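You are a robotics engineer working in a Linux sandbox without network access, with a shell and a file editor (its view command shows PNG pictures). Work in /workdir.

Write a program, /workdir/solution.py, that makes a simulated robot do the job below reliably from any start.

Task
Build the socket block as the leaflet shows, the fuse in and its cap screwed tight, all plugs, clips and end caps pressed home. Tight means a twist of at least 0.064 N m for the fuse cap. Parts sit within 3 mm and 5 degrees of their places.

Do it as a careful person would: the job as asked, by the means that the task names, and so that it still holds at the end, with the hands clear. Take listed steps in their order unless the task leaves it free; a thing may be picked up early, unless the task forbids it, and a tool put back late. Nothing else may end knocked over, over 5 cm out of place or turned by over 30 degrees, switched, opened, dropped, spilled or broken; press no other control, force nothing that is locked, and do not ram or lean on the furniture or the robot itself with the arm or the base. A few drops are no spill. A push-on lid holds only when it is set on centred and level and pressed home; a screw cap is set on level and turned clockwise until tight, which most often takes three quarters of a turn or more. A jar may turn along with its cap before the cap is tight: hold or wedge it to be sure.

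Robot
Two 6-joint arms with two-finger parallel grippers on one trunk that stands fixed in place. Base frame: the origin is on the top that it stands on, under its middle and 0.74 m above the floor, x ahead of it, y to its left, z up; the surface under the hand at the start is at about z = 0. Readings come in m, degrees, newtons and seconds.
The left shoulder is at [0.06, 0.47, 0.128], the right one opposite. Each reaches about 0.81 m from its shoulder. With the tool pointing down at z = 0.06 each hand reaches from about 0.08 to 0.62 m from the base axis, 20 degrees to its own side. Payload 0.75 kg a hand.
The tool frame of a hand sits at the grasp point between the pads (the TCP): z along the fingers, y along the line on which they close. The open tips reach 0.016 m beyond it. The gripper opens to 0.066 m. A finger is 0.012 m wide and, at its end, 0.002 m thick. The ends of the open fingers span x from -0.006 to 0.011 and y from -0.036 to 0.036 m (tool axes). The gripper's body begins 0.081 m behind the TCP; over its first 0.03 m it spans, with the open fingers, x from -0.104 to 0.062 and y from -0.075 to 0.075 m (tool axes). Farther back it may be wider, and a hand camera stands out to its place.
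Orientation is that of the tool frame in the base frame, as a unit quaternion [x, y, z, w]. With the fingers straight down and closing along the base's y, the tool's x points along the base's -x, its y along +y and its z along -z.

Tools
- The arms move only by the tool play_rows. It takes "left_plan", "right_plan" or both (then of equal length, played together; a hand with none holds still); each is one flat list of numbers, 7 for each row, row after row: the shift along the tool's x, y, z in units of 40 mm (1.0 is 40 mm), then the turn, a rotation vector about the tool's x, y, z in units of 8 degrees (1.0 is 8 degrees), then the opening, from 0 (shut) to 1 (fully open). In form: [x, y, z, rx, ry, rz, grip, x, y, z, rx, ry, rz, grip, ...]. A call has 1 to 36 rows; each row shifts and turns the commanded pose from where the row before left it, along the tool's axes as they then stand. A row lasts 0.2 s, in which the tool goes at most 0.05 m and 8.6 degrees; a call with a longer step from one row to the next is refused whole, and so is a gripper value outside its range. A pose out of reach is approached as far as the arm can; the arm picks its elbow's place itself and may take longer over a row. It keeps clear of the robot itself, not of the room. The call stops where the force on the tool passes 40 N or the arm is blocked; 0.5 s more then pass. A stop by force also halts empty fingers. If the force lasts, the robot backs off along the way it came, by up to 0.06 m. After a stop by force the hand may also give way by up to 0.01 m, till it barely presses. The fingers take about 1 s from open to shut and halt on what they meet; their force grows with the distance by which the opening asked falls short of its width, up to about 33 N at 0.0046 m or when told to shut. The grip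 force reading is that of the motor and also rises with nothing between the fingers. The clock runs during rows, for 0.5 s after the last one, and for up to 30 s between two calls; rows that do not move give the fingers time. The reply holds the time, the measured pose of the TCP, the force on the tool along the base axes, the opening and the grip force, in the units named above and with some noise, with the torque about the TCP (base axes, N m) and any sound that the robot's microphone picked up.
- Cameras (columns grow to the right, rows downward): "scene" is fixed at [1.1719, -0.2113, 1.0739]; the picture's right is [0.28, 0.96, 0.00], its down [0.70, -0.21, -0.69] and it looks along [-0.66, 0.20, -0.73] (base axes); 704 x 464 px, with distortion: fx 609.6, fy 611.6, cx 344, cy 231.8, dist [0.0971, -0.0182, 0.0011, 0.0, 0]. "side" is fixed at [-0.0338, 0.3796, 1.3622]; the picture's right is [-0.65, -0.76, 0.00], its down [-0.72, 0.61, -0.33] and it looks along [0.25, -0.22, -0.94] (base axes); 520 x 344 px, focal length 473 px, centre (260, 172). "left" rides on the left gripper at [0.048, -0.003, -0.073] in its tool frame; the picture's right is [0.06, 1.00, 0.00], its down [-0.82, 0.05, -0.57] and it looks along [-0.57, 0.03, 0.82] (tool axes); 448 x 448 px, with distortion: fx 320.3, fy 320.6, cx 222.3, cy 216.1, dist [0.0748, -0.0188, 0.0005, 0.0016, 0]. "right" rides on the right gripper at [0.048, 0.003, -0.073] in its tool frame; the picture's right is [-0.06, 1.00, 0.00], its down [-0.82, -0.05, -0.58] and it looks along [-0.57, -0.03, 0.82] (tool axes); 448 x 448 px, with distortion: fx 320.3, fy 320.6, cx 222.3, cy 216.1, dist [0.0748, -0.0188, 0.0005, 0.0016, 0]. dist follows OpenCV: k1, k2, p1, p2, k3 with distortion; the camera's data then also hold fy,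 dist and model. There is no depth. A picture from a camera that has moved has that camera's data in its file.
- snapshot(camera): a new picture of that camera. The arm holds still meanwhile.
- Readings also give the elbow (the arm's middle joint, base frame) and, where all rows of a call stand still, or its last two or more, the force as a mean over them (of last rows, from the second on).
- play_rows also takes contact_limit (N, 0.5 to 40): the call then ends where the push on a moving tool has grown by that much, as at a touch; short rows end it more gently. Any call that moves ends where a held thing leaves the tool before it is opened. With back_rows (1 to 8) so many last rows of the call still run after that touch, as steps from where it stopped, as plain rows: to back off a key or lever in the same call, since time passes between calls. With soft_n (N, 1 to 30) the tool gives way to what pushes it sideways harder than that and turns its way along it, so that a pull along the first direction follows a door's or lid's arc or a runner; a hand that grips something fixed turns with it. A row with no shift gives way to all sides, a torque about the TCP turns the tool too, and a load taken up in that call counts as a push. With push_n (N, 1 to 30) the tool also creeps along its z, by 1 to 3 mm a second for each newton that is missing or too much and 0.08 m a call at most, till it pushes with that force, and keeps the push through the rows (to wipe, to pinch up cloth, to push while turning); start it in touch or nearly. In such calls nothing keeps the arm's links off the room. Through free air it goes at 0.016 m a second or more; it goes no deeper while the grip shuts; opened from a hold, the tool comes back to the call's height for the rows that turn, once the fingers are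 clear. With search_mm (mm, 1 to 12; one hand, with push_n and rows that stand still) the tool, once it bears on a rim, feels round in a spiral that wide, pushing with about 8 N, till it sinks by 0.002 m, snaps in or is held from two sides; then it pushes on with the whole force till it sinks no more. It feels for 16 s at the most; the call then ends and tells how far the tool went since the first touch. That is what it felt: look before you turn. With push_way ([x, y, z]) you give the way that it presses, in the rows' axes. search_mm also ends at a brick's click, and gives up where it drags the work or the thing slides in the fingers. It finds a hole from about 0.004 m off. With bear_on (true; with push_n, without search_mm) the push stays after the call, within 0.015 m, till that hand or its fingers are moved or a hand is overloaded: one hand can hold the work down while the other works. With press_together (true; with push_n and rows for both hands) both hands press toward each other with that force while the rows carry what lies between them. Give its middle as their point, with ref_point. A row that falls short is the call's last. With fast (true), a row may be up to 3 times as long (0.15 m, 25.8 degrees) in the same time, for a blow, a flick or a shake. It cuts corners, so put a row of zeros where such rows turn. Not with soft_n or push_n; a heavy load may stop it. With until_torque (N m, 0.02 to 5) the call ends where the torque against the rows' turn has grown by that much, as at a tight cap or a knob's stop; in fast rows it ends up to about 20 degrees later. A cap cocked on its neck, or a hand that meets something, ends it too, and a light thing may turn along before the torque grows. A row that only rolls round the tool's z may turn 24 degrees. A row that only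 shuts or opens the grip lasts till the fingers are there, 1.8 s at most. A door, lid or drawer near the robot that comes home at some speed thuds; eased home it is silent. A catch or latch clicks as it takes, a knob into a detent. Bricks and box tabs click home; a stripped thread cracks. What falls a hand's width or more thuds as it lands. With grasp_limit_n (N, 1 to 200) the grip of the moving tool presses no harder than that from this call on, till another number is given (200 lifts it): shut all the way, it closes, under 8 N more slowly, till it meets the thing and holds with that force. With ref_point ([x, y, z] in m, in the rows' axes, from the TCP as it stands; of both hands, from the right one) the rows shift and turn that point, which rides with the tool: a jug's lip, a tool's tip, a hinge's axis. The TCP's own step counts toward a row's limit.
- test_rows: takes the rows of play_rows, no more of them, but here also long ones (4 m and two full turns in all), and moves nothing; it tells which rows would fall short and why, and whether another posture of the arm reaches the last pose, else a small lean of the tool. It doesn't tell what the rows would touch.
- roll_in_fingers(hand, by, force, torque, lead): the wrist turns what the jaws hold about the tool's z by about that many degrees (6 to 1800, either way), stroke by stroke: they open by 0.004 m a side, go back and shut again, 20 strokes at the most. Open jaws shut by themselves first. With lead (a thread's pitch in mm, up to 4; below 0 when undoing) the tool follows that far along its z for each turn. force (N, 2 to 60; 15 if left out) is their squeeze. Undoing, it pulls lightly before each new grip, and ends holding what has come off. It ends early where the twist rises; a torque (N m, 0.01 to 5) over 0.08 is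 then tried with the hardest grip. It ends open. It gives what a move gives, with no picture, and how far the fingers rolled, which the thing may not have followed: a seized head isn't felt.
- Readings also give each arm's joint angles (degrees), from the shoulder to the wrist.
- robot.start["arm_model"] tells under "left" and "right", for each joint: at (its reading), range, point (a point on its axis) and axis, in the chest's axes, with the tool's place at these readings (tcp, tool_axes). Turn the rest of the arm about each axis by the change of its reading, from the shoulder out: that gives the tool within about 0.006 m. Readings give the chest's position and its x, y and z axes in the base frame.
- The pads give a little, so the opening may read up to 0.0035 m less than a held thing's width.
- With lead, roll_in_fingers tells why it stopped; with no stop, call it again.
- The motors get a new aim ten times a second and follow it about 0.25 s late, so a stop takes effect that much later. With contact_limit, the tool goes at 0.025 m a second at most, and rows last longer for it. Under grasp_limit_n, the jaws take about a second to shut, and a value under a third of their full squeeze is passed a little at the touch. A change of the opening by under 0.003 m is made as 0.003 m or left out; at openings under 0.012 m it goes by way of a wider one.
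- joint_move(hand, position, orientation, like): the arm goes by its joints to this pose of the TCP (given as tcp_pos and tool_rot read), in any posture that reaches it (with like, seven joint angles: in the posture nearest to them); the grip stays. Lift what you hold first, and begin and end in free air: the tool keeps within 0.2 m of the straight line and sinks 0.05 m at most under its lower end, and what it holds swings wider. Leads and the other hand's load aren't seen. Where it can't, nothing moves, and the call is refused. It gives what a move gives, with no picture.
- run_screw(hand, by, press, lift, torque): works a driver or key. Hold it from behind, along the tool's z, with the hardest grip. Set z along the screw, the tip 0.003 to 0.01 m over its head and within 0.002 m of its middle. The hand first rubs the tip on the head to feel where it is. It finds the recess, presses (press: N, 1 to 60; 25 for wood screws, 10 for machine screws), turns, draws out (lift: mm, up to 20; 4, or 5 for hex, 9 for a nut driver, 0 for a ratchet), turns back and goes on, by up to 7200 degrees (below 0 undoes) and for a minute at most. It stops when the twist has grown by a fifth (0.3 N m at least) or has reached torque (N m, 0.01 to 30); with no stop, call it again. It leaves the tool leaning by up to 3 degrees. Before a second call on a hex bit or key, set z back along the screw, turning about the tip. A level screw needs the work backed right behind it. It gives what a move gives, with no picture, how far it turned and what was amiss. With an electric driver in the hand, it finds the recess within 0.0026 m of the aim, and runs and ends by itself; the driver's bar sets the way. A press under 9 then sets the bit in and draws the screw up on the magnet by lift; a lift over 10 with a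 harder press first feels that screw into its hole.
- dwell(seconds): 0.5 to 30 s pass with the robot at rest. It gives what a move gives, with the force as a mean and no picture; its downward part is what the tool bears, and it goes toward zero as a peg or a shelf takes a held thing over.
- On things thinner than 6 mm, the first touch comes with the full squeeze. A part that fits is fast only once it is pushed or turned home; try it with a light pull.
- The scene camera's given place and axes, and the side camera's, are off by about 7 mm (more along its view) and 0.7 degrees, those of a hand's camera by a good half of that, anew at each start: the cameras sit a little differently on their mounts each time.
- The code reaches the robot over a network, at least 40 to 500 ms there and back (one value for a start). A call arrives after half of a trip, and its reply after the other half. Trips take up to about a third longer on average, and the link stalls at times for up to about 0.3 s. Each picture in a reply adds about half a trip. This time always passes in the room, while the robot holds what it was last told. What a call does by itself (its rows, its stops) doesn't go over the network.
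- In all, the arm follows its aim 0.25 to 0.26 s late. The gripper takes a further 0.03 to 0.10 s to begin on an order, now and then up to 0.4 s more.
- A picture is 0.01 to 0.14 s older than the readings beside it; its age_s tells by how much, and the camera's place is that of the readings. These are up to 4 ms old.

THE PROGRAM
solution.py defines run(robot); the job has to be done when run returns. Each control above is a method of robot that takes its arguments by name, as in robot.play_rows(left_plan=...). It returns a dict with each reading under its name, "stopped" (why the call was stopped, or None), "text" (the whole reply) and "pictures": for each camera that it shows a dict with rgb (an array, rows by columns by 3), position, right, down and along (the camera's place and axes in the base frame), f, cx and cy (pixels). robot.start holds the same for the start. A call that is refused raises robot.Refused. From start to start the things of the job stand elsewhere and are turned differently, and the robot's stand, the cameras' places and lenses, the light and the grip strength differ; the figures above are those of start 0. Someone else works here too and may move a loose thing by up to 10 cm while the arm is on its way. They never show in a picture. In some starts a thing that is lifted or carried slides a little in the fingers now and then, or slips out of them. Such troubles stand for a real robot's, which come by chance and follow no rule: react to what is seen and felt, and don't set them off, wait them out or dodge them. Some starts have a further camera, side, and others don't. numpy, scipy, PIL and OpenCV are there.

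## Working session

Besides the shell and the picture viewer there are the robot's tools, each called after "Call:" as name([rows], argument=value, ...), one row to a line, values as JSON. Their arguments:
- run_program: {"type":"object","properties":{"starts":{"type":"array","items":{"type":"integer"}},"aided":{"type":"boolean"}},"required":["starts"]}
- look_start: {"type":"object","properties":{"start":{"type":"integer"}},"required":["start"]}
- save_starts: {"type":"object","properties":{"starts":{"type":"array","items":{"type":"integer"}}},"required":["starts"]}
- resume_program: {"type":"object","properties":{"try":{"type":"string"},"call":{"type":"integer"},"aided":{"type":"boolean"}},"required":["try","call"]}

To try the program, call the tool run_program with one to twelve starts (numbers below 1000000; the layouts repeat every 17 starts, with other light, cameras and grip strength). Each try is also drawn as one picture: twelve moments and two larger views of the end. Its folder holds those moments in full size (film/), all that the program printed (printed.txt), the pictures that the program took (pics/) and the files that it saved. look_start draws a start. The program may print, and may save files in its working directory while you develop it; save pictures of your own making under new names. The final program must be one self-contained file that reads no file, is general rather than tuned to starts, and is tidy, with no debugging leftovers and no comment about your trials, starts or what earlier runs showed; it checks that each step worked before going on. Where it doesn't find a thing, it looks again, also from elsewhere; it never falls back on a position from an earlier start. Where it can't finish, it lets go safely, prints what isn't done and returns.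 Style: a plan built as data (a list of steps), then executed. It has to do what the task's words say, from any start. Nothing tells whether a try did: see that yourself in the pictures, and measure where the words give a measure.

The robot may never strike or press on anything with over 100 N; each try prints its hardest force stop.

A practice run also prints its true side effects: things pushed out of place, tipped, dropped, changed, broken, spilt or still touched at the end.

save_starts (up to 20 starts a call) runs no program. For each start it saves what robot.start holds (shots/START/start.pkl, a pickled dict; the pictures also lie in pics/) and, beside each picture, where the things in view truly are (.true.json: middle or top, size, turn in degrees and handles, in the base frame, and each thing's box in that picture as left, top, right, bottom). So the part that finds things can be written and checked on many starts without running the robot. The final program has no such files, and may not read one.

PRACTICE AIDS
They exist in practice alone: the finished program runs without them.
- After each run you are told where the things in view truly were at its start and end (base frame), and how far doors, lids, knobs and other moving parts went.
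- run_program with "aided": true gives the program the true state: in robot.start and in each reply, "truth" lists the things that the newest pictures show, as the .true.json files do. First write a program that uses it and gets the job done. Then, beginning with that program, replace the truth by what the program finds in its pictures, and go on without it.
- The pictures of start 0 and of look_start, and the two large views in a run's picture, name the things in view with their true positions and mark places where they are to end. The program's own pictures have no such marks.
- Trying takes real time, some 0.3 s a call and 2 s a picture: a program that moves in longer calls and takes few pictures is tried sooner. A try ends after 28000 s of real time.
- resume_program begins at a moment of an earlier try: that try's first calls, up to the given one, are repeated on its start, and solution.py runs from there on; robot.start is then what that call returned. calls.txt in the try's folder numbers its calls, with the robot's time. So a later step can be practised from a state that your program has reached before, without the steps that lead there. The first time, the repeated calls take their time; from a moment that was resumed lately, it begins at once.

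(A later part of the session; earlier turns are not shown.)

```bash
cd /workdir; cat src/d_view.py src/e_calib.py src/f_arm.py
```

```text
# ---------------------------------------------------------------- pictures and fitting

class View:
    """One picture, its lens, and the best estimate of its camera's pose."""

    def __init__(self, picture):
        self.image = cv2.GaussianBlur(np.asarray(picture["rgb"]).astype(np.float32), (0, 0), 0.6)
        self.height, self.width = self.image.shape[:2]
        self.f = np.array([picture["f"], picture.get("fy", picture["f"])], float)
        self.centre = np.array([picture["cx"], picture["cy"]], float)
        self.dist = np.array(picture.get("dist", np.zeros(5)), float)
        u, _, vt = np.linalg.svd(np.c_[picture["right"], picture["down"], picture["along"]])
        self.read = pose(u @ vt, 1000 * np.array(picture["position"], float))
        self.pose = self.read
        self.free = np.zeros((self.height, self.width), np.uint8)
        self.free[3:-3, 3:-3] = 1
        self.cache = {}

    def project(self, points, camera=None):
        """Pixels and depths of points."""
        camera = self.pose if camera is None else camera
        local = (points - camera[:3, 3]) @ camera[:3, :3]
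        depth = np.maximum(local[..., 2], 1.0)
        x, y = local[..., 0] / depth, local[..., 1] / depth
        k1, k2, p1, p2 = self.dist[:4]
        r2 = np.minimum(x * x + y * y, 1.5)
        k = 1 + r2 * (k1 + k2 * r2)
        xy = np.clip(x * y, -1, 1)
        u = x * k + 2 * p1 * xy + p2 * (r2 + 2 * np.minimum(x * x, 1.5))
        v = y * k + 2 * p2 * xy + p1 * (r2 + 2 * np.minimum(y * y, 1.5))
        return np.stack([u, v], -1) * self.f + self.centre, depth

    def rays(self, pixels):
        K = np.array([[self.f[0], 0, self.centre[0]], [0, self.f[1], self.centre[1]], [0, 0, 1]])
        flat = cv2.undistortPoints(np.asarray(pixels, float).reshape(-1, 1, 2), K, self.dist)[:, 0]
        return np.c_[flat, np.ones(len(flat))] @ self.pose[:3, :3].T

    def at_height(self, pixels, z):
        d = self.rays(pixels)
        return self.pose[:3, 3] + d * ((z - self.pose[2, 3]) / np.minimum(d[:, 2], -1e-3))[:, None]

    def shows(self, pixels):
        """Which pixels lie in the picture and clear of the fingers."""
        u = np.clip(np.round(pixels[..., 0]), 0, self.width - 1).astype(int)
        v = np.clip(np.round(pixels[..., 1]), 0, self.height - 1).astype(int)
        return self.free[v, u] > 0

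    def mask_fingers(self, mount, width):
        outline = np.array([(8, 0, 16), (8, 2, 16), (13.6, 14, -12), (15, 80, -12), (-40, 80, -50), (-27.5, 7, -55), (-1.9, 0, 16)])
        for side in (-1, 1):
            points = (outline + (0, width / 2, 0)) * (1, side, 1)
            dense = np.concatenate([np.linspace(a, b, 8) for a, b in zip(points, np.roll(points, -1, 0))])
            polygon = np.round(self.project(dense, mount)[0]).astype(np.int32)
            cv2.fillPoly(self.free, [polygon], 0)
            cv2.polylines(self.free, [polygon], True, 0, 7)

    def sample(self, pixels, image=None):
        pixels = np.asarray(pixels, np.float32)
        flat = pixels.reshape(-1, 2)
        rows = -(-len(flat) // 512)
        padded = np.zeros((rows * 512, 2), np.float32)
        padded[:len(flat)] = flat
        out = cv2.remap(self.image if image is None else image, padded.reshape(rows, 512, 2), None,
                        cv2.INTER_LINEAR, borderMode=cv2.BORDER_REPLICATE)
        return out.reshape(rows * 512, -1)[:len(flat)].reshape(pixels.shape[:-1] + out.shape[2:])


class Trace:
    """The edge points of one body that a view should show, and the picture's edges that go with them."""

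    def __init__(self, view, camera, shape, T, blockers=()):
        eye = camera[:3, 3]
        local, weight, outward = shape.facing(apply(inv(T), eye))
        points = apply(T, local)
        pixels, depth = view.project(points, camera)
        keep = np.flatnonzero((weight > 0) & (depth > 20) & view.shows(pixels))
        keep = keep[~hidden(points[keep], eye, [(shape, T), *blockers])]
        along = view.project(points[keep] + 0.1 * shape.t[keep] @ T[:3, :3].T, camera)[0] - pixels[keep]
        size = np.linalg.norm(along, axis=1) * 10 * shape.length[keep]
        self.view, self.index, self.local, self.pixels = view, keep, local[keep], pixels[keep]
        self.along = unit(along)
        self.normal = self.along[:, ::-1] * (1, -1)
        self.weight = weight[keep] * np.minimum(size / 5, 1.5)
        outer = view.project(points[keep] + 0.1 * outward[keep] @ T[:3, :3].T, camera)[0] - self.pixels
        self.outline = outward[keep].any(1)
        self.normal[(outer * self.normal).sum(1) < 0] *= -1
        self.offset = self.strength = np.zeros(len(keep))

    def search(self, span):
        """Finds the likeliest edge within span pixels along each point's normal."""
        if not len(self.index):
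            return self
        steps = np.arange(-span - 2, span + 3, dtype=float)
        line = self.pixels[:, None, :] + steps[None, :, None] * self.normal[:, None, :]
        taps = line[:, :, None, :] + np.array([-1.6, 0, 1.6])[:, None] * self.along[:, None, None, :]
        profile = self.view.sample(taps).mean(2)
        slope = np.linalg.norm(profile[:, 2:] - profile[:, :-2], axis=2)
        contrast = slope / (profile[:, 1:-1].mean(2) + 60) * self.view.shows(line[:, 1:-1])
        mid, before, after = slope[:, 1:-1], slope[:, :-2], slope[:, 2:]
        peak = (mid >= before) & (mid > after) & (contrast[:, 1:-1] > 0.03)
        merit = np.minimum(contrast[:, 1:-1], 0.3) ** 0.6 * np.exp(-0.5 * (steps[2:-2] / (0.6 * span)) ** 2) * peak
        rows, best = np.arange(len(merit)), merit.argmax(1)
        a, b, c = before[rows, best], mid[rows, best], after[rows, best]
        self.offset = steps[2:-2][best] + np.clip(0.5 * (a - c) / np.minimum(a - 2 * b + c, -1e-6), -0.5, 0.5)
        self.strength = np.clip(contrast[rows, best + 1] / 0.12, 0, 1) * peak[rows, best]
        return self

    def equations(self, camera, T):
        """Misses in pixels, and their change with a step of the body and with one of the camera."""
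        points = apply(T, self.local)
        pixels, depth = self.view.project(points, camera)
        miss = ((pixels - self.pixels) * self.normal).sum(1) - self.offset
        flat = (pixels - self.view.centre) / self.view.f
        g = np.c_[self.normal, -(self.normal * flat).sum(1)] * (self.view.f[0] / depth)[:, None] @ camera[:3, :3].T
        by_body = np.c_[g, np.radians(np.cross(points - T[:3, 3], g))]
        by_camera = -np.c_[g, np.radians(np.cross(points - camera[:3, 3], g))]
        return miss, by_body, by_camera

    def support(self, tolerance=1.2):
        """The length of edge that the picture confirms, in points of weight one."""
        return float((self.weight * np.minimum(1, 2 * self.strength) * np.exp(-0.5 * (self.offset / tolerance) ** 2)).sum())


def spread(*sigmas):
    return np.diag(np.square(np.array(sigmas, float)))


def carried(cov, source, target):
    """The covariance of a step about the point source, as one about the point target."""
    M = np.eye(6)
    M[:3, 3:] = np.radians(np.cross(np.eye(3), target - source)).T
    return M @ cov @ M.T


class Node:
    """A pose that a fit may change: it starts at its prior, and without a covariance it is fixed."""

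    def __init__(self, T, cov=None, prior=None):
        self.T, self.cov = T, cov
        self.prior = T if prior is None else prior
        self.info = None if cov is None else np.linalg.inv(cov)
        self.support = self.expected = 0.0

    @property
    def share(self):
        return self.support / max(self.expected, 1.0)


def fit(terms, spans=(8, 5, 3, 2), blockers=()):
    """Lays the edges of bodies on those in pictures. A term is (view, camera node, shape, body node)."""
    nodes = list({id(n): n for term in terms for n in (term[1], term[3]) if n.info is not None}.values())
    slot = {id(n): slice(6 * i, 6 * i + 6) for i, n in enumerate(nodes)}
    H = np.eye(6 * len(nodes))
    for span in (*spans, None):
        traces = []
        for view, camera, shape, body in terms:
            others = [(s, b.T) for v, _, s, b in terms if v is view and s is not shape]
            traces.append(Trace(view, camera.T, shape, body.T, [*others, *blockers]).search(span or 3))
        for scale in (0.7, 0.4, 0.3) if span and nodes else ():
            H, b = np.zeros_like(H), np.zeros(len(H))
            for node in nodes:
                s = slot[id(node)]
                H[s, s] += node.info
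                b[s] += node.info @ gap(node.prior, node.T)
            for trace, (_, camera, _, body) in zip(traces, terms):
                miss, by_body, by_camera = trace.equations(camera.T, body.T)
                w = trace.weight * trace.strength / (1 + (miss / (scale * span)) ** 2) ** 2 / (0.6 + 0.1 * span * span)
                moving = [(slot[id(n)], J) for n, J in ((body, by_body), (camera, by_camera)) if id(n) in slot]
                for s, J in moving:
                    b[s] -= J.T @ (w * miss)
                    for s2, J2 in moving:
                        H[s, s2] += (J.T * w) @ J2
            step = np.linalg.solve(H, b)
            for node in nodes:
                node.T = moved(node.T, step[slot[id(node)]])
    cov = np.linalg.inv(H)
    for node in {id(n): n for term in terms for n in (term[1], term[3])}.values():
        mine = [t for t, term in zip(traces, terms) if node is term[1] or node is term[3]]
        node.support, node.expected = sum(t.support() for t in mine), sum(t.weight.sum() for t in mine)
        if id(node) in slot:
            node.cov = cov[slot[id(node)], slot[id(node)]]
    return traces


def edge_maps(view):
    """Edge contrast of the picture in eight directions, widened for a coarse search."""
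    if "edges" not in view.cache:
        image = cv2.GaussianBlur(view.image, (0, 0), 0.8)
        gx, gy = cv2.Sobel(image, -1, 1, 0) / 4, cv2.Sobel(image, -1, 0, 1) / 4
        xx, xy, yy = (gx * gx).sum(2), (gx * gy).sum(2), (gy * gy).sum(2)
        contrast = np.minimum(np.sqrt(xx + yy) / (image.mean(2) + 60), 0.2) / 0.2
        direction = np.arctan2(2 * xy, xx - yy)
        maps = []
        for k in range(8):
            layer = contrast * np.maximum(np.cos(direction - k * np.pi / 4), 0) ** 3 * view.free
            layer = cv2.GaussianBlur(cv2.dilate(layer.astype(np.float32), np.ones((3, 3))), (0, 0), 1.2)
            maps.append(layer - 0.7 * cv2.blur(layer, (25, 25)))
        view.cache["edges"] = np.array(maps) * view.free
    return view.cache["edges"]


def best_shifts(view, traces, radius, count=1):
    """The shifts in pixels that best lay the traces on the picture's edges, as (merit, shift)."""
    pixels, normal, weight = (np.concatenate([getattr(t, k) for t in traces]) for k in ("pixels", "normal", "weight"))
    if weight.sum() < 5:
        return []
    maps = np.pad(edge_maps(view), ((0, 0), (radius, radius), (radius, radius)))
    layer = np.round(np.arctan2(normal[:, 1], normal[:, 0]) * 8 / np.pi).astype(int) % 8
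    total = np.zeros((2 * radius + 1, 2 * radius + 1), np.float32)
    for (u, v), k, w in zip(np.round(pixels).astype(int), layer, weight):
        total += w * maps[k, v:v + 2 * radius + 1, u:u + 2 * radius + 1]
    out = []
    for _ in range(count):
        v, u = np.unravel_index(total.argmax(), total.shape)
        out.append((float(total[v, u] / weight.sum()), np.array([u - radius, v - radius], float)))
        cv2.circle(total, (int(u), int(v)), 6, -1e3, -1)
    return out


def find_camera(view, camera, cov, bodies, blockers=()):
    """The camera's pose from fixed bodies, searched widely round a guess."""
    guesses = []
    for roll, lift in itertools.product((-5, -2.5, 0, 2.5, 5), (-12, 0, 12)):
        trial = shift(z=lift) @ camera @ turn(EZ, roll)
        traces = [Trace(view, trial, s, T, [b for b in [*bodies, *blockers] if b[0] is not s]) for s, T in bodies]
        for merit, (du, dv) in best_shifts(view, traces, 60, 2):
            guesses.append((merit, trial @ pose(rotv(np.degrees([dv, -du, 0]) / (1.15 * view.f[0])))))
    best = Node(camera, cov)
    for _, guess in sorted(guesses, key=lambda g: -g[0])[:5]:
        node = Node(guess, cov, camera)
        fit([(view, node, s, Node(T)) for s, T in bodies], (10, 7, 5, 3), blockers)
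        if node.support > best.support:
            best = node
    return best


# ---------------------------------------------------------------- calibration

class Trouble(Exception):
    """A step did not go as planned."""


class Calibration:
    """A Kalman filter for the gap between what the arms read and where the cameras see them.

    Each arm has joint offsets, the give of its joints under load, a step of its tool and a step of its base.
    """
    SIGMAS = np.array([2.5] * 6 + [0, 0.1, 0.1, 0.3, 0.3, 0] + [1, 1, 1, 0.4, 0.4, 0.4] + [1.5, 1.5, 1.5, 0.3, 0.3, 0.3])
    NOISE = spread(0.25, 0.25, 0.25, 0.07, 0.07, 0.07)

    def __init__(self, base):
        self.base = base
        self.state = np.zeros((2, len(self.SIGMAS)))
        self.forget()

    def forget(self):
        """Keeps the estimate as a first guess, but no longer trusts it."""
        self.cov = np.diag(np.tile(self.SIGMAS, 2) ** 2)
        self.loosen(12, 1.0, 1.0)

    def loosen(self, slide, twist, height=0.0):
        """Allows for a move of the board."""
        n = len(self.SIGMAS)
        common = np.zeros((2 * n, 6))
        common[n - 6:n] = common[-6:] = np.eye(6)
        self.cov += common @ spread(slide, slide, height, 0, 0, twist) @ common.T

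    def frames(self, x):
        return pose(rotv(x[21:]), x[18:21]) @ self.base, pose(rotv(x[15:18]), x[12:15])

    def place(self, arm, q, x=None):
        """Where the tool truly is at these joint readings."""
        x = self.state[arm.index] if x is None else x
        base, tool = self.frames(x)
        return base @ arm.chain.forward(q + x[:6] + x[6:12] * arm.chain.loads(q))[0] @ tool

    def solve(self, arm, T):
        """The joint readings at which the tool truly is at T."""
        x = self.state[arm.index]
        base, tool = self.frames(x)
        q = arm.chain.inverse(inv(base) @ T @ inv(tool)) - x[:6]
        return q - x[6:12] * arm.chain.loads(q - x[6:12] * arm.chain.loads(q))

    def camera(self, arm, q):
        """The camera's expected pose as a node, and how that changes with the state."""
        x = self.state[arm.index]
        T = self.place(arm, q) @ arm.mount
        H = np.zeros((6,) + self.state.shape)
        for k, step in enumerate(0.01 * np.eye(len(x))):
            H[:, arm.index, k] = 100 * gap(self.place(arm, q, x + step) @ arm.mount, T)
        H = H.reshape(6, -1)
        return Node(T, H @ self.cov @ H.T + self.NOISE), H

    def learn(self, node, H):
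        """Takes in a camera's node after it was fitted to its picture."""
        gain = self.cov @ H.T @ node.info
        self.state += (gain @ gap(node.T, node.prior)).reshape(self.state.shape)
        self.cov -= gain @ (inv(node.info) - node.cov) @ gain.T


def finger_edges(side):
    edges = Shape(1.0)
    outline = [(13.6, 14 * side, -12), (8, 2 * side, 16)], [(8, 0, 16), (-1.9, 0, 16)], [(-1.9, 0, 16), (-20.3, 5.05 * side, -35)]
    for a, b in outline:
        edges.edge(a, b, EX - EZ)
    return edges.done()


def find_mount(view, given, width):
    """The hand camera's true place on its gripper, from the outline of the open fingers."""
    fingers = [(finger_edges(side), Node(shift(0, side * width / 2))) for side in (-1, 1)]
    cov = spread(4, 3, 5, 0.25, 0.25, 0.25)
    dark = copy.copy(view)
    lit = np.repeat(view.image.max(2)[:, :, None] > 82, 3, 2)
    dark.image = cv2.GaussianBlur(200 * lit.astype(np.float32), (0, 0), 1.0)
    tries = [Node(shift(*offset) @ given, cov, given) for offset in itertools.product((-4, 0, 4), repeat=3)]
    for node in tries:
        fit([(dark, node, *finger) for finger in fingers], (20, 14, 10, 7, 4))
    node = Node(max(tries, key=lambda n: n.support).T, cov, given)
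    fit([(view, node, *finger) for finger in fingers], (4, 3, 2, 2))
    return node


def find_base(view):
    """The base frame's pose in the board's frame, from the scene camera's picture."""
    guesses = []
    for x, y, yaw in itertools.product(range(250, 400, 45), range(-120, 200, 40), (-6, -3, 0, 3, 6)):
        camera = inv(shift(x, y) @ turn(EZ, yaw)) @ view.read
        traces = [Trace(view, camera, shape, np.eye(4)) for shape in (BOARD, RAIL)]
        for merit, offset in best_shifts(view, traces, 16):
            view.pose = camera
            middle = view.project(np.zeros((1, 3)))[0]
            guesses.append((merit, shift(*-view.at_height(middle + offset, 0)[0]) @ camera))
    tries = []
    for _, camera in sorted(guesses, key=lambda g: -g[0])[:8]:
        cov = carried(spread(20, 20, 1, 0.1, 0.1, 3), np.zeros(3), camera[:3, 3]) + spread(8, 8, 8, 0.7, 0.7, 0.7)
        tries.append(Node(camera, cov))
        fit([(view, tries[-1], shape, Node(np.eye(4))) for shape in (BOARD, RAIL)], (8, 6, 4, 3, 2))
    view.pose = max(tries, key=lambda n: n.support).T
    board = view.read @ inv(view.pose)
    x, y, _ = board[:3, 3]
    return inv(shift(x, y) @ turn(EZ, heading(board[:3, 0])))


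# ---------------------------------------------------------------- one arm

OPEN = 66.0


def read_pose(reply, hand):
    return pose(Rotation.from_quat(reply[hand + "_tool_rot"]).as_matrix(), 1000 * np.array(reply[hand + "_tcp_pos"], float))


class Arm:
    """Drives one arm in joint space, against the play that friction gives each joint."""
    PLAY = np.array([0.17, 0.35, 0.42, 0.24, 0.24, 0.24])
    PLAY_PER_LOAD = np.array([0, 0.075, 0, 0, 0, 0])

    def __init__(self, robot, hand, calibration):
        start = robot.start
        self.robot, self.hand, self.calibration = robot, hand, calibration
        self.index, self.side = HANDS.index(hand), 1 if hand == "left" else -1
        self.chain = Chain(start["arm_model"][hand], pose(np.array(start["chest axes"], float).T,
                                                          1000 * np.array(start["chest position"], float)))
        self.limits = self.chain.limits + (6, -6)
        self.limits[2, 0], self.limits[4, 0] = 14, 14
        self.take(start)
        self.command, self.opening = self.reading, OPEN
        self.centre, self.way = np.zeros(6), np.zeros(6)
        view = View(start["pictures"][hand])
        self.given_mount = inv(self.reading) @ view.read
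        self.mount = find_mount(view, self.given_mount, self.width).T
        self.held = None
        self.parked = False

    def take(self, reply):
        self.reply = reply
        self.reading = read_pose(reply, self.hand)
        self.q = self.chain.inverse(self.reading)
        self.width = 1000 * reply[self.hand + "_width"]

    @property
    def tool(self):
        return self.place(self.q)

    def place(self, q):
        return self.calibration.place(self, q)

    def solve(self, T):
        """The joint readings for a true pose of the tool; NaN where the arm cannot take it."""
        q = self.calibration.solve(self, T)
        inside = ((q > self.limits[:, 0]) & (q < self.limits[:, 1])).all(-1)
        return np.where(inside[..., None], q, np.nan)

    def play(self, q):
        return self.PLAY + self.PLAY_PER_LOAD * np.abs(self.chain.loads(q))

    def send(self, commands, **options):
        """Plays commanded poses, one row each; returns why the robot stopped, or None."""
        rows, poses, last = [], [], self.command
        for T in commands:
            step = gap(T, last)
            count = max(1, int(np.ceil(max(norm(step[:3]) / 48, norm(step[3:]) / 8.3))))
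            for goal in [moved(last, step * (k + 1) / count) for k in range(count)]:
                local = inv(last) @ goal
                rows.append([*local[:3, 3] / 40, *logv(local) / 8, self.opening / OPEN])
                poses.append(goal)
                last = goal
        for k in range(0, len(rows), 36):
            plan = [float(v) for row in rows[k:k + 36] for v in row]
            self.take(self.robot.play_rows(**{self.hand + "_plan": plan}, **options))
            self.command = self.reading if self.reply["stopped"] else poses[k:k + 36][-1]
            if self.reply["stopped"]:
                return self.reply["stopped"]
        return None

    def follow(self, path, still=0, free=True, **options):
        """Takes the joints along a path. After a move through free air the friction's lead is measured anew."""
        commands, last = [], self.q
        for q in path:
            self.way = np.where(np.abs(q - last) > 0.03, np.sign(q - last), self.way)
            commands.append(self.chain.forward(q + self.centre + self.way * self.play(q))[0])
            last = q
        self.parked = False
        stopped = self.send(commands + commands[-1:] * still, **options)
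        if free and not stopped:
            lead = self.chain.inverse(self.command) - self.q
            self.centre = np.clip(np.nan_to_num(lead - self.way * self.play(self.q)), -1.5, 1.5)
        return stopped

    def spaced(self, stops, pace=40.0, twist=8.0):
        """Joint angles along straight joint moves through the stops, at most pace apart."""
        path = []
        for a, b in zip(stops, stops[1:]):
            T = self.chain.forward(np.linspace(a, b, 7))[0]
            steps = np.array([gap(B, A) for A, B in zip(T, T[1:])])
            count = 6 * max(np.linalg.norm(steps[:, :3], axis=1).max() / pace, np.linalg.norm(steps[:, 3:], axis=1).max() / twist)
            path += list(np.linspace(a, b, int(count) + 2)[1:])

    def line(self, T, pace=10.0, start=None):
        """Joint angles along a straight move of the tool."""
        start = self.tool if start is None else start
        step = gap(T, start)
        count = int(max(norm(step[:3]) / pace, norm(step[3:]) / 5)) + 1
        path = self.calibration.solve(self, np.array([moved(start, step * (k + 1) / count) for k in range(count)]))
        if np.isnan(path).any():
            raise Trouble(f"the {self.hand} arm cannot reach that far")
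        return path

    def settle(self, T, tolerance=0.3, tries=6):
        """Brings the tool onto T by small corrections; returns how far off it stays."""
        for _ in range(tries + 1):
            error = gap(T, self.tool)
            miss = max(norm(error[:3]), 0.6 * norm(error[3:]))
            if miss < tolerance or _ == tries:
                return miss
            self.follow(self.line(T), still=1)

    def solids(self, q=None, width=None):
        """The gripper and the forearm as obstacles."""
        q = self.q if q is None else q
        T = self.place(q)
        base = self.calibration.frames(self.calibration.state[self.index])[0]
        points = apply(base, self.chain.forward(q)[1])
        out = [solid.at(T) for solid in make_gripper(self.width if width is None else width)]
        for a, b in ((points[1], points[2]), (points[2], points[4])):
            out.append(Solid(corners((-45, -45, -40), (45, 45, norm(b - a) + 30))).at(pose(axes(b - a, np.cross(EZ, b - a)), a)))
        return out

    def snap(self):
        """A picture from the hand camera, with the fingers masked, and the joint readings that go with it."""
        view = View(self.robot.snapshot(camera=self.hand)["pictures"][self.hand])
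        view.arm, view.q, view.opening = self, self.chain.inverse(view.read @ inv(self.given_mount)), self.width
        view.mask_fingers(self.mount, self.width)
        return view
```

```bash
cd /workdir; cat src/g_find.py src/h_cell.py tmp/x_survey.py tmp/lib.py tmp/data.py tmp/truth.py tmp/t2.py
```

```text
# ---------------------------------------------------------------- finding parts

# Colours as (log red/green, log blue/green, log brightness) in a picture that is balanced on the board's wood,
# then their spread towards grey, across that, and in brightness.
COLOURS = {
    "table": (-0.22, -0.06, 5.1, 0.05, 0.04, 0.3),
    "board": (0.23, -0.31, 4.8, 0.06, 0.04, 0.28),
    "pine": (0.17, -0.35, 5.0, 0.08, 0.04, 0.4),
    "metal": (0.0, 0.02, 5.2, 0.05, 0.05, 0.4),
    "black": (0.02, 0.0, 4.2, 0.06, 0.05, 0.35),
    "grey": (0.0, 0.0, 4.9, 0.05, 0.04, 0.3),
    "white": (0.01, -0.02, 5.35, 0.05, 0.04, 0.25),
    "cream": (0.03, -0.14, 5.25, 0.05, 0.04, 0.3),
    "red": (0.9, -0.05, 4.7, 0.25, 0.08, 0.4),
    "blue": (-0.4, 0.4, 4.7, 0.2, 0.06, 0.4),
    "green": (-0.5, -0.3, 4.6, 0.18, 0.07, 0.4),
    "yellow": (0.17, -1.0, 4.9, 0.3, 0.06, 0.4),
    "orange": (0.6, -0.7, 4.8, 0.2, 0.08, 0.4),
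    "purple": (0.35, 0.45, 4.3, 0.12, 0.07, 0.4),
    "pink": (0.55, 0.15, 4.8, 0.12, 0.07, 0.4),
    "teal": (-0.7, 0.0, 4.7, 0.25, 0.06, 0.4),
}
GROUNDS = ("table", "board", "pine", "metal")
CLUTTER = len(GROUNDS)
BINS = np.array([(-1.5, 0.03, 100), (-1.8, 0.03, 90), (2.8, 0.14, 21)])


def tints(rgb):
    rgb = rgb + 8
    return np.log(np.stack([rgb[..., 0] / rgb[..., 1], rgb[..., 2] / rgb[..., 1], rgb.mean(-1)], -1))


@functools.lru_cache(maxsize=None)
def density(colour):
    """How likely each bin is for a colour."""
    grid = np.stack(np.meshgrid(*(lo + step * (np.arange(n) + 0.5) for lo, step, n in BINS), indexing="ij"), -1).reshape(-1, 3)
    mean, sigmas = np.array(COLOURS[colour][:3]), np.array(COLOURS[colour][3:])
    u, v = unit(mean[:2]) if norm(mean[:2]) > 0.1 else unit(np.array([1.0, -1.0]))
    d2 = (((grid - mean) @ np.array([[u, -v, 0], [v, u, 0], [0, 0, 1]]) / sigmas) ** 2).sum(1)
    return ((1 + d2 / 8) ** -5.5 / sigmas.prod()).astype(np.float32)


@functools.lru_cache(maxsize=None)
def evidence_table(colour):
    """From -1 to 1 for each ground and bin: how much a pixel speaks for a part of this colour."""
    own = density(colour)
    others = np.max([density(c) for c in COLOURS if c != colour and c not in GROUNDS], axis=0)
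    rows = []
    for k, ground in enumerate(GROUNDS):
        behind = 3 * density(ground) + 0.5 * density("pine") * (k == 1) + 0.3 * density("board") * (k == 2)
        rest = 0.3 * others + 0.3
        rows.append((own - behind - 0.4 * rest) / (own + behind + rest))
    return np.array(rows + [np.minimum(rows[0], 0.2) * 0.5])


def silhouette(view, solid, mask, value):
    """Paints a solid's outline into the mask."""
    points = solid.points
    if norm(solid.hi - solid.lo) > 120:
        points = np.concatenate([np.linspace(a, b, 12) for a, b in itertools.combinations(points, 2)])
    pixels, depth = view.project(points)
    pixels = pixels[depth > 12]
    if len(pixels) > 2:
        cv2.fillConvexPoly(mask, cv2.convexHull(np.round(np.clip(pixels, -2000, 2000) * 4).astype(np.int32)), value, cv2.LINE_8, 2)


def paint(view, rail, clutter, white):
    """Notes for each pixel what lies behind it on the bare bench, and its balanced colour; returns the balance."""
    ground = np.zeros((view.height, view.width), np.uint8)
    for kind, solids in ((1, BOARD.solids[:1]), (2, BOARD.solids[1:]), (3, [s.at(rail) for s in RAIL.solids]), (CLUTTER, clutter)):
        for solid in solids:
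            silhouette(view, solid, ground, kind)
    sample = view.image[::4, ::4][((ground == 1) & (view.free > 0))[::4, ::4]]
    if len(sample):
        ratios = np.log((sample[:, :2] + 8) / (sample[:, 1:] + 8))
        sample = sample[((ratios > 0.03) & (ratios < 0.7)).all(1)]
    if len(sample) > 60:
        wood = np.median(sample, axis=0)
        share = 1.0 if white is None else len(sample) / (len(sample) + 1500)
        white = wood if white is None else wood ** share * white ** (1 - share)
    if white is not None:
        index = np.clip((tints(view.image * np.float32((150, 118, 84) / white)) - BINS[:, 0]) / BINS[:, 1], 0, BINS[:, 2] - 1).astype(int)
        view.bins = np.ravel_multi_index(tuple(np.moveaxis(index, -1, 0)), tuple(BINS[:, 2].astype(int))).astype(np.int32)
    view.ground = ground
    return white


class Evidence:
    """What a view says of one colour, leaving out what known bodies explain."""

    def __init__(self, view, colour, known=()):
        self.view = view
        self.open = view.free.copy()
        for shape, T in known:
            for solid in shape.solids:
                silhouette(view, solid.at(T), self.open, 0)
        raw = evidence_table(colour)[view.ground, view.bins]
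        self.map = np.where(self.open > 0, raw, 0).astype(np.float32)
        self.outline = copy.copy(view)
        self.outline.image = cv2.GaussianBlur(np.repeat(100 * (1 + raw[:, :, None]), 3, 2).astype(np.float32), (0, 0), 1.0)

    def seen(self, point, radius):
        """The share of a ball round the point that the picture shows."""
        ring = point + radius * np.array([(0, 0, 0), (1, 0, 0), (-1, 0, 0), (0, 1, 0), (0, -1, 0)]) @ self.view.pose[:3, :3].T
        pixels, depth = self.view.project(ring)
        return float((self.view.shows(pixels) & (depth > 30)).mean())

    def cover(self, shape, T):
        """The sum of evidence within the body's outline, and the outline's area, in square millimetres."""
        mask = np.zeros(self.map.shape, np.uint8)
        for solid in shape.solids:
            silhouette(self.view, solid.at(T), mask, 1)
        scale = (self.view.project(T[:3, 3])[1] / self.view.f[0]) ** 2
        return scale * float(self.map[mask > 0].sum()), scale * float((mask & self.open).sum())


SEARCH = np.stack(np.meshgrid(np.arange(-260, 330, 4.0), np.arange(-560, 580, 4.0), (8, 18, 30, 46, 75), indexing="ij"), -1)


def likely_spots(kind, evidences, count):
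    """Places where several pictures agree on the part's colour, the strongest first."""
    total, weight = np.zeros(SEARCH.shape[:3], np.float32), np.zeros(SEARCH.shape[:3], np.float32)
    radius = 0.5 * np.sort(kind.half)[:2].mean()
    for e in evidences:
        if "search" not in e.view.cache:
            pixels, depth = e.view.project(SEARCH)
            index = np.flatnonzero(e.view.shows(pixels) & (depth > 50) & (depth < 480))
            e.view.cache["search"] = index, pixels.reshape(-1, 2)[index].astype(np.float32), float(np.median(np.r_[depth.ravel()[index], 300]))
        index, pixels, depth = e.view.cache["search"]
        if len(index):
            blurred = cv2.GaussianBlur(np.dstack([e.map, e.open.astype(np.float32)]), (0, 0), radius * e.view.f[0] / depth)
            values = e.view.sample(pixels, blurred)
            total.ravel()[index] += values[:, 0]
            weight.ravel()[index] += values[:, 1]
    merit = total / (weight + 1.0)
    flat, spots = merit.max(2), []
    for _ in range(count):
        i, j = np.unravel_index(flat.argmax(), flat.shape)
        if flat[i, j] < -0.05 + 0.15 * bool(spots):
            break
        spots.append(SEARCH[i, j, merit[i, j].argmax()])
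        cv2.circle(flat, (int(j), int(i)), int((kind.half.max() + 8) / 4), -1, -1)
    return spots


def clearest(evidences, point, radius, count):
    """The pictures that show a place best, from differing sides."""
    rated = [(e.seen(point, radius) ** 2 / norm(e.view.pose[:3, 3] - point), e, unit(e.view.pose[:3, 3] - point)) for e in evidences]
    rated, chosen = [r for r in rated if r[0] > 0.3 / 600], []
    while rated and len(chosen) < count:
        best = max(rated, key=lambda r: r[0] * min([1] + [0.3 + 2 * norm(r[2] - c[2]) for c in chosen]))
        chosen.append(best)
        rated = [r for r in rated if r is not best]
    return [c[1] for c in chosen]


@functools.lru_cache(maxsize=None)
def box_attitudes():
    """Orientations of a box that differ in outline, and which of them lie flat on a face."""
    ups = [(EX, True), (EY, True), (EZ, True)]
    for k in np.arange(40) + 0.5:
        z, a = k / 40, np.pi * (k * 0.618 % 1)
        ups.append((np.array([np.sqrt(1 - z * z) * np.cos(a), np.sqrt(1 - z * z) * np.sin(a), z]), False))
    for (a, b), tilt in itertools.product(itertools.permutations(np.eye(3), 2), (14, 30)):
        ups.append((np.cos(np.radians(tilt)) * a + np.sin(np.radians(tilt)) * b, False))
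    found = [(rot(EZ, yaw) @ axes(up, (0.3, 0.5, 0.8)).T, flat) for up, flat in ups for yaw in (range(0, 180, 10) if flat else range(0, 360, 20))]
    return np.array([f[0] for f in found]), np.array([f[1] for f in found])


def rough_poses(kind, evidences, spot, count):
    """Poses of the part's body near a spot whose outlines best cover its colour in the pictures."""
    turns, flat = box_attitudes()
    pitch = max(1.2, norm(kind.half) / 11)
    inner, outer = int(norm(kind.half) / pitch) + 1, 9
    cells = pitch * np.array(list(itertools.product(range(-inner, inner + 1), repeat=2)), np.float32)
    offsets = pitch * np.array(list(itertools.product(range(-5, 6), range(-5, 6), range(-5, 6))))
    total = np.zeros((len(turns), len(offsets)), np.float32)
    for e in evidences:
        frame = axes(spot - e.view.pose[:3, 3], EY)
        line = pitch * np.arange(-inner - outer, inner + outer + 1)
        plane = spot + line[:, None, None] * frame[:, 0] + line[None, :, None] * frame[:, 1]
        pixels, depth = e.view.project(plane)
        patch = e.view.sample(pixels, cv2.GaussianBlur(e.map, (0, 0), 0.4 * pitch * e.view.f[0] / depth.mean()))
        windows = np.lib.stride_tricks.sliding_window_view(patch, (2 * inner + 1,) * 2).reshape(-1, len(cells))
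        edges = (frame.T @ turns)[:, :2] * kind.half
        normals = np.stack([-edges[:, 1], edges[:, 0]], -1)
        widths = np.abs(normals @ edges).sum(2) + 1e-6
        inside = (np.abs((normals / widths[:, :, None]).astype(np.float32) @ cells.T) <= 1).all(1)
        i, j = np.clip(np.round(offsets @ frame[:, :2] / pitch).astype(int) + outer, 0, 2 * outer).T
        total += (inside.astype(np.float32) @ windows.T)[:, i * (2 * outer + 1) + j]
    lowest = spot[2] + offsets[:, 2] - (np.abs(turns[:, 2]) @ kind.half)[:, None]
    total = np.where(lowest > -pitch, total * np.where(flat, 1.04, 1.0)[:, None], -np.inf)
    merits, poses = total.max(1), []
    for k in np.argsort(-merits)[:150]:
        boxy = turns[k] * kind.half ** 2 @ turns[k].T
        if all(norm(boxy - other) > 0.12 * norm(kind.half) ** 2 * np.ptp(kind.half) / kind.half.max() and True for other, _ in poses) or not poses:
            poses.append((boxy, pose(turns[k], spot + offsets[total[k].argmax()])))
        if len(poses) == count:
            break
    return [T for _, T in poses]


# ---------------------------------------------------------------- the work cell: seeing and moving

@functools.lru_cache(maxsize=None)
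def gripper_skin(width):
    """Points on the gripper, and the room that each needs beyond the fingertips'."""
    solids = make_gripper(width)
    spacings = (3.5, 11, 3.5, 11, 18, 16, 34)
    skins = [solid.skin(spacing) for solid, spacing in zip(solids, spacings)]
    return np.concatenate(skins), np.concatenate([np.full(len(s), min(0.5 * (d - 3.5), 7)) for s, d in zip(skins, spacings)])


class Cell:
    """Both arms, and what is known of the table."""

    def __init__(self, robot):
        self.robot = robot
        self.calibration = Calibration(find_base(View(robot.start["pictures"]["scene"])))
        self.arms = [Arm(robot, hand, self.calibration) for hand in HANDS]
        self.rail = Node(np.eye(4), spread(0.7, 0.7, 0.05, 0.02, 0.02, 0.25))
        self.parts = []

    def other(self, arm):
        return self.arms[1 - arm.index]

    def fixtures(self):
        """The board, the rail, and the room kept free round the robot's feet and the things beyond the board."""
        base = self.calibration.base
        solids = BOARD.solids + [s.at(self.rail.T) for s in RAIL.solids]
        feet = [((-60, 385, 0), (150, 560, 30)), ((-60, -560, 0), (150, -385, 30)), ((-40, 410, 0), (120, 530, 170)),
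                ((-40, -530, 0), (120, -410, 170)), ((-40, -50, 0), (80, 50, 40)), ((-20, -30, 0), (55, 30, 700))]
        return solids + [Solid(corners(*box)).at(base) for box in feet]

    def obstacles(self, arm, but=(), other=True):
        solids = self.fixtures() + (self.other(arm).solids() if other else [])
        for part in self.parts:
            if part.T is not None and part not in but and part is not arm.held:
                solids += [s.at(part.T) for s in part.shape.solids]
        return solids

    def room(self, arm, path, solids):
        """The clearance of the hand and its load at each of the joint angles."""
        points, pad = gripper_skin(round(max(arm.width, arm.opening)))
        if arm.held is not None:
            load = apply(inv(arm.held.grasp), arm.held.skin)
            points, pad = np.r_[points, load], np.r_[pad, np.zeros(len(load))]
        return (clearance(apply(arm.place(path), points), solids) - pad).min(-1)

    def route(self, arm, goal):
        """Stops of a free way from the arm's joints to the goal's, or None."""
        solids = self.obstacles(arm)
        ends = np.array([arm.q, goal])
        tools = arm.place(ends)
        wanted = np.minimum(self.room(arm, ends, solids) - 1, 14)
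        options = [[]]
        for lift in (25, 60, 110, 170):
            height = tools[:, 2, 3].max() + lift
            a, b = (arm.solve(shift(z=height - T[2, 3]) @ T) for T in tools)
            options += [[a], [b], [a, b]]
        rest = self.rest(arm)
        backs = [arm.solve(T @ shift(z=-60)) for T in tools]
        options += [[backs[0]], [backs[1]], backs, [rest], [backs[0], rest], [rest, backs[1]], [backs[0], rest, backs[1]]]
        for vias in options:
            stops = [arm.q, *vias, goal]
            if not np.isnan(stops).any():
                path = arm.spaced(stops, 16, 7)
                away = np.linalg.norm(arm.place(path)[:, None, :3, 3] - tools[:, :3, 3], axis=2)
                if (self.room(arm, path, solids) > np.minimum((wanted + 0.15 * away).min(1), 14)).all():
                    return stops
        return None

    def travel(self, arm, goal, still=1):
        stops = self.route(arm, goal)
        if stops is None:
            raise Trouble(f"no free way for the {arm.hand} arm")
        if arm.follow(arm.spaced(stops), still):
            raise Trouble(f"the {arm.hand} arm met something")

    def rest(self, arm):
        return np.array([-22.0 * arm.side, -88, 80, 0, 98, 0])

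    def park(self, arm):
        if not arm.parked:
            self.travel(arm, self.rest(arm), 0)
            arm.parked = True

    def register(self, view, guess=None, wide=False):
        """Fits the picture's camera to the board and the rail, from what the readings lead one to expect."""
        node, H = self.calibration.camera(view.arm, view.q)
        blockers = [(part.shape, part.T) for part in self.parts if part.T is not None]
        if wide:
            guess = find_camera(view, node.T, node.cov, [(BOARD, np.eye(4)), (RAIL, self.rail.T)], blockers).T
        node.T = node.T if guess is None else guess
        rail = Node(self.rail.T, spread(0.5, 0.5, 0.05, 0.02, 0.02, 0.2))
        fit([(view, node, BOARD, Node(np.eye(4))), (view, node, RAIL, rail)], (6, 4, 3, 2), blockers)
        error = gap(node.T, node.prior)
        node.surprise = float(np.sqrt(error @ node.info @ error))
        node.trusted = node.support > 25 and node.share > 0.45 and node.surprise < 6
        return node, H

    def locate(self, view, guess=None):
        """Sets the picture's camera pose, and learns from it."""
        node, H = self.register(view)
        if guess is not None:
            node = max(node, self.register(view, guess)[0], key=lambda n: n.support * n.trusted)
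        if node.trusted:
            self.calibration.learn(node, H)
        view.node, view.pose = node, node.T if node.trusted else node.prior
        return view

    def calibrate(self, views):
        """Finds the arms' errors from pictures of which no camera pose is known yet, the clearest first."""
        found = [(view, self.register(view, wide=True)[0]) for view in views]
        found.sort(key=lambda pair: -pair[1].share * min(pair[1].support, 300))
        for view, node in found:
            self.locate(view, node.T)
        for _ in range(2):
            self.calibration.forget()
            for view, _ in found:
                self.locate(view, view.pose)

    def sights(self, arm, point, distance, bearing, leans=(0,)):
        """Joint angles that show the point above the fingertips, best first; bearing is the way the camera faces."""
        ray = apply(arm.mount, distance * unit(np.array([0, -0.28, 1])))
        turns = np.array([(yaw, lean) for yaw in range(-180, 180, 15) for lean in (*leans, 15, -15, 30)])
        T = np.tile(np.eye(4), (len(turns), 1, 1))
        T[:, :3, :3] = spins(2, bearing + turns[:, 0]) @ spins(1, -turns[:, 1]) @ DOWN
        T[:, :3, 3] = point - T[:, :3, :3] @ ray
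        q = arm.solve(T)
        cost = np.abs(turns[:, 0]) + 3 * np.abs(turns[:, 1] - leans[0])
        return [q[k] for k in np.argsort(cost) if not np.isnan(q[k]).any()]

    def look(self, arm, point, distance, bearing, leans=(0,)):
        solids = self.obstacles(arm)
        for q in self.sights(arm, np.asarray(point, float), distance, bearing, leans):
            if self.room(arm, q, solids) > 14 and self.route(arm, q) is not None:
                self.travel(arm, q, 2)
                return arm.snap()
        raise Trouble(f"the {arm.hand} camera finds no place to look from")
import pickle,time
np.set_printoptions(precision=2,suppress=True,linewidth=170)
def snap(self):
    r=self.robot.snapshot(camera=self.hand); pic=r['pictures'][self.hand]
    view=View(pic); view.arm,view.q,view.opening=self,self.chain.inverse(view.read@inv(self.given_mount)),self.width
    view.mask_fingers(self.mount,self.width); view.pic=pic; view.truth=r.get('truth'); return view
Arm.snap=snap
SURVEY = ((180, 420, 150), (120, 180, 120), (-120, 180, 90), (0, 180, 60), (-60, 300, 0), (-120, 90, 0), (0, 420, -60),
          (180, 420, -90), (-120, 420, -90), (60, 150, -90), (120, 300, -180))
def run(robot):
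    t=time.process_time(); cell=Cell(robot); views=[]
    for arm in cell.arms: cell.park(arm)
    for arm in cell.arms:
        for x,y,b in SURVEY: views.append(cell.look(arm,(x,y*arm.side,10),340,b*arm.side,(-15,)))
        if arm.index==1: leaf=cell.look(arm,(220,-40,10),300,10,leans=(0,))
        cell.park(arm)
    cell.calibrate(views); cell.locate(leaf)
    open('log.txt','w').write(''.join(f'{v.arm.hand} {v.node.trusted} sup {v.node.support:.0f} {v.node.share:.2f} sur {v.node.surprise:.1f} {gap(v.node.T,v.node.prior)}\n' for v in views)+f'{time.process_time()-t}\n')
    out=[dict(hand=v.arm.hand,pic=v.pic,q=v.q,width=v.opening,pose=v.pose,trusted=v.node.trusted,truth=v.truth) for v in views+[leaf]]
    pickle.dump(dict(views=out,start={k:v for k,v in robot.start.items()},mounts=[a.mount for a in cell.arms],base=cell.calibration.base,state=cell.calibration.state,scene=robot.snapshot(camera='scene')['pictures']['scene']),open('survey.pkl','wb'))
import glob,pickle,json,time,sys,os
for f in sorted(glob.glob('/workdir/src/*.py')): exec(compile(open(f).read(),f,'exec'))
np.set_printoptions(precision=2,suppress=True,linewidth=170)
def draw(view,traces,scale=2,gamma=0.8,crop=None):
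    im=(255*(np.clip(view.image,0,255)/255)**gamma).astype(np.uint8)[:,:,::-1]
    im=cv2.resize(im,None,fx=scale,fy=scale,interpolation=cv2.INTER_CUBIC)
    for t in traces:
        for p,o,s in zip(t.pixels,t.offset,t.strength):
            c=(0,255,0) if s>0 and abs(o)<0.8 else (0,255,255) if s>0 and abs(o)<2 else (0,0,255)
            q=(p+0.5)*scale-0.5
            cv2.circle(im,(int(round(q[0]*8)),int(round(q[1]*8))),8 if scale>=2 else 5,c,-1,cv2.LINE_AA,3)
    if crop is not None:
        c,r=crop; im=cv2.getRectSubPix(im,(int(2*r*scale),int(2*r*scale)),(float(c[0]*scale),float(c[1]*scale)))
    return im
def mont(ims,nc,name='tmp/a.png',labels=None):
    ims=[np.ascontiguousarray(i) for i in ims]
    if labels is not None:
        for i,s in zip(ims,labels): cv2.putText(i,str(s),(4,16),0,0.5,(255,0,255),2)
    while len(ims)%nc: ims.append(ims[0]*0)
    cv2.imwrite('/workdir/'+name,np.vstack([np.hstack(ims[i:i+nc]) for i in range(0,len(ims),nc)]))
class Counted:
    """makes Shape.count repeatable for finite differences"""
    def __init__(s,build): s.build=build; s.counts=None
    def __call__(s,P,fresh=False):
        orig=Shape.count
        if fresh or s.counts is None:
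            s.counts=[]
            def c(self,l): n=orig(self,l); s.counts.append(n); return n
        else:
            it=iter(s.counts)
            def c(self,l): return next(it)
        Shape.count=c
        try: return s.build(P)
        finally: Shape.count=orig
def bundle(build,P,sig,terms,spans=(5,3,2),blockers=lambda v:(),verbose=True):
    """build(P)->{name:shape}; terms: (view,camnode,shape name,body node). Optimises P and the nodes."""
    B=Counted(build); names=[k for k in P if sig.get(k,sig['*'])>0]; P0=dict(P); P=dict(P)
    nodes=list({id(n):n for t in terms for n in (t[1],t[3]) if n.info is not None}.values())
    m=len(names); slot={id(n):np.arange(m+6*i,m+6*i+6) for i,n in enumerate(nodes)}; N=m+6*len(nodes)
    byview={}
    for t in terms: byview.setdefault(id(t[0]),[]).append(t)
    for span in spans:
        S=B(P,True); D={k:B({**P,k:P[k]+0.05}) for k in names}
        dep={n:[k for k in names if not(np.array_equal(D[k][n].p,S[n].p) and np.array_equal(D[k][n].radius,S[n].radius))] for n in S}
        data=[]
        for view,cam,n,body in terms:
            tr=Trace(view,cam.T,S[n],body.T,[(S[t[2]],t[3].T) for t in byview[id(view)] if t[3] is not body or t[2]!=n]+list(blockers(view))).search(span)
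            if not len(tr.index): data.append(None); continue
            miss,Jb,Jc=tr.equations(cam.T,body.T); eye=apply(inv(body.T),cam.T[:3,3]); gl=Jb[:,:3]@body.T[:3,:3]
            Js=[((D[k][n].facing(eye)[0][tr.index]-tr.local)*gl).sum(1)/0.05 for k in dep[n]]
            Js=[np.where(abs(j)>30,0,j) for j in Js]
            J=[np.array(Js).T.reshape(len(miss),-1)]; idx=[np.array([names.index(k) for k in dep[n]],int)]
            for nd,JJ in ((body,Jb),(cam,Jc)):
                if id(nd) in slot: J.append(JJ); idx.append(slot[id(nd)])
            data.append((tr,miss,np.hstack(J),np.concatenate(idx)))
        x=np.zeros(N)
        for sc in (0.7,0.4,0.3,0.3):
            H=np.zeros((N,N)); b=np.zeros(N)
            for i,k in enumerate(names): w=1/sig.get(k,sig['*'])**2; H[i,i]+=w; b[i]+=w*(P0[k]-P[k])
            for nd in nodes: s=slot[id(nd)]; H[np.ix_(s,s)]+=nd.info; b[s]+=nd.info@gap(nd.prior,nd.T)
            for d in data:
                if d is None: continue
                tr,miss,J,idx=d; r=miss+J@x[idx]; w=tr.weight*tr.strength/(1+(r/(sc*span))**2)**2
                H[np.ix_(idx,idx)]+=(J.T*w)@J; b[idx]-=J.T@(w*miss)
            x=np.linalg.solve(H,b)
        for i,k in enumerate(names): P[k]+=x[i]
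        for nd in nodes: nd.T=moved(nd.T,x[slot[id(nd)]])
        if verbose: print('span',span,'share',round(sum(d[0].support() for d in data if d)/sum(d[0].weight.sum() for d in data if d),3),flush=True)
    sd=np.sqrt(np.diag(np.linalg.inv(H)))
    if verbose: print(' '.join(f'{k}={P[k]:.2f}'+(f'(±{sd[i]:.1f})' if sd[i]>0.25 else '') for i,k in enumerate(names)))
    return P,[d[0] if d else None for d in data]
def tool_read(r,h): return pose(Rotation.from_quat(r[h+'_tool_rot']).as_matrix(),1000*np.array(r[h+'_tcp_pos']))
exec(open('/workdir/tmp/lib.py').read()); exec(open('/workdir/tmp/truth.py').read())
def survey(s):
    d=pickle.load(open(f'/workdir/runs/01{0 if s<6 else 1}_start{s}/survey.pkl','rb')); views=[]
    for x in d['views']:
        v=View(x['pic']); v.mask_fingers(d['mounts'][HANDS.index(x['hand'])],x['width']); v.pose=x['pose']; v.hand=x['hand']; views.append(v)
    return d,views
def ortho(views,xs,ys,z):
    G=np.stack(np.meshgrid(xs,ys,indexing='ij'),-1); G=np.concatenate([G,np.full(G.shape[:2]+(1,),z)],-1).astype(float)
    out=np.zeros(G.shape); best=np.zeros(G.shape[:2])
    for v in views:
        px,d=v.project(G); w=v.shows(px)*(d>50)*unit(v.pose[:3,3]-G)[...,2]; m=w>best; out[m]=v.sample(px)[m]; best=np.maximum(best,w)
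    return np.ascontiguousarray(out.astype(np.uint8)[:,:,::-1])
import re
SHIFT={4:-50,7:-50,8:-50,6:50,13:50}
TRUTH={}
for l in open('/workdir/tmp/all.txt'):
    if l.startswith('---'): s=int(l.split()[-1]); TRUTH[s]=[]; continue
    m=re.match(r'\s+(.*?)\s+\[(.*?)\] \[(.*?)\] yaw (\S+) tilt (\S+) \[(.*?)\]',l)
    if m:
        c=np.array(eval(m[2]))*1000-(315,35+SHIFT.get(s,0),0); TRUTH[s].append((m[1],c,float(m[4]),float(m[5])))
exec(open('/workdir/tmp/data.py').read())
def prep(s):
    d,views=survey(s); views=views[:22]; clutter=make_surroundings()+[x.at(d['base']) for x in make_robot_feet()]; w={h:None for h in HANDS}
    for v in views: w[v.hand]=paint(v,np.eye(4),clutter,w[v.hand])
    return views
if __name__=='__main__':
    t=time.time(); views=prep(int(sys.argv[1])); print(time.time()-t)
    ims=[]
    for k in (4,7,15,17):
        v=views[k]; pal=np.array([(0,90,0),(30,60,100),(80,160,200),(200,200,200),(100,0,100)],np.uint8)
        ims.append(draw(v,[],1,1)); 
        names=[c for c in COLOURS if c not in GROUNDS[:3]]; E=np.array([evidence_table(c)[v.ground,v.bins] for c in names])
        col=np.array([(255,255,0),(0,0,0),(128,128,128),(255,255,255),(170,230,255),(0,0,255),(255,0,0),(0,255,0),(0,255,255),(0,128,255),(200,0,128),(200,150,255),(160,160,0)],np.uint8)
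        ims.append(np.where((E.max(0)>0.1)[...,None]&(v.free>0)[...,None],col[E.argmax(0)],pal[v.ground]//2+20))
    mont(ims,4)
```

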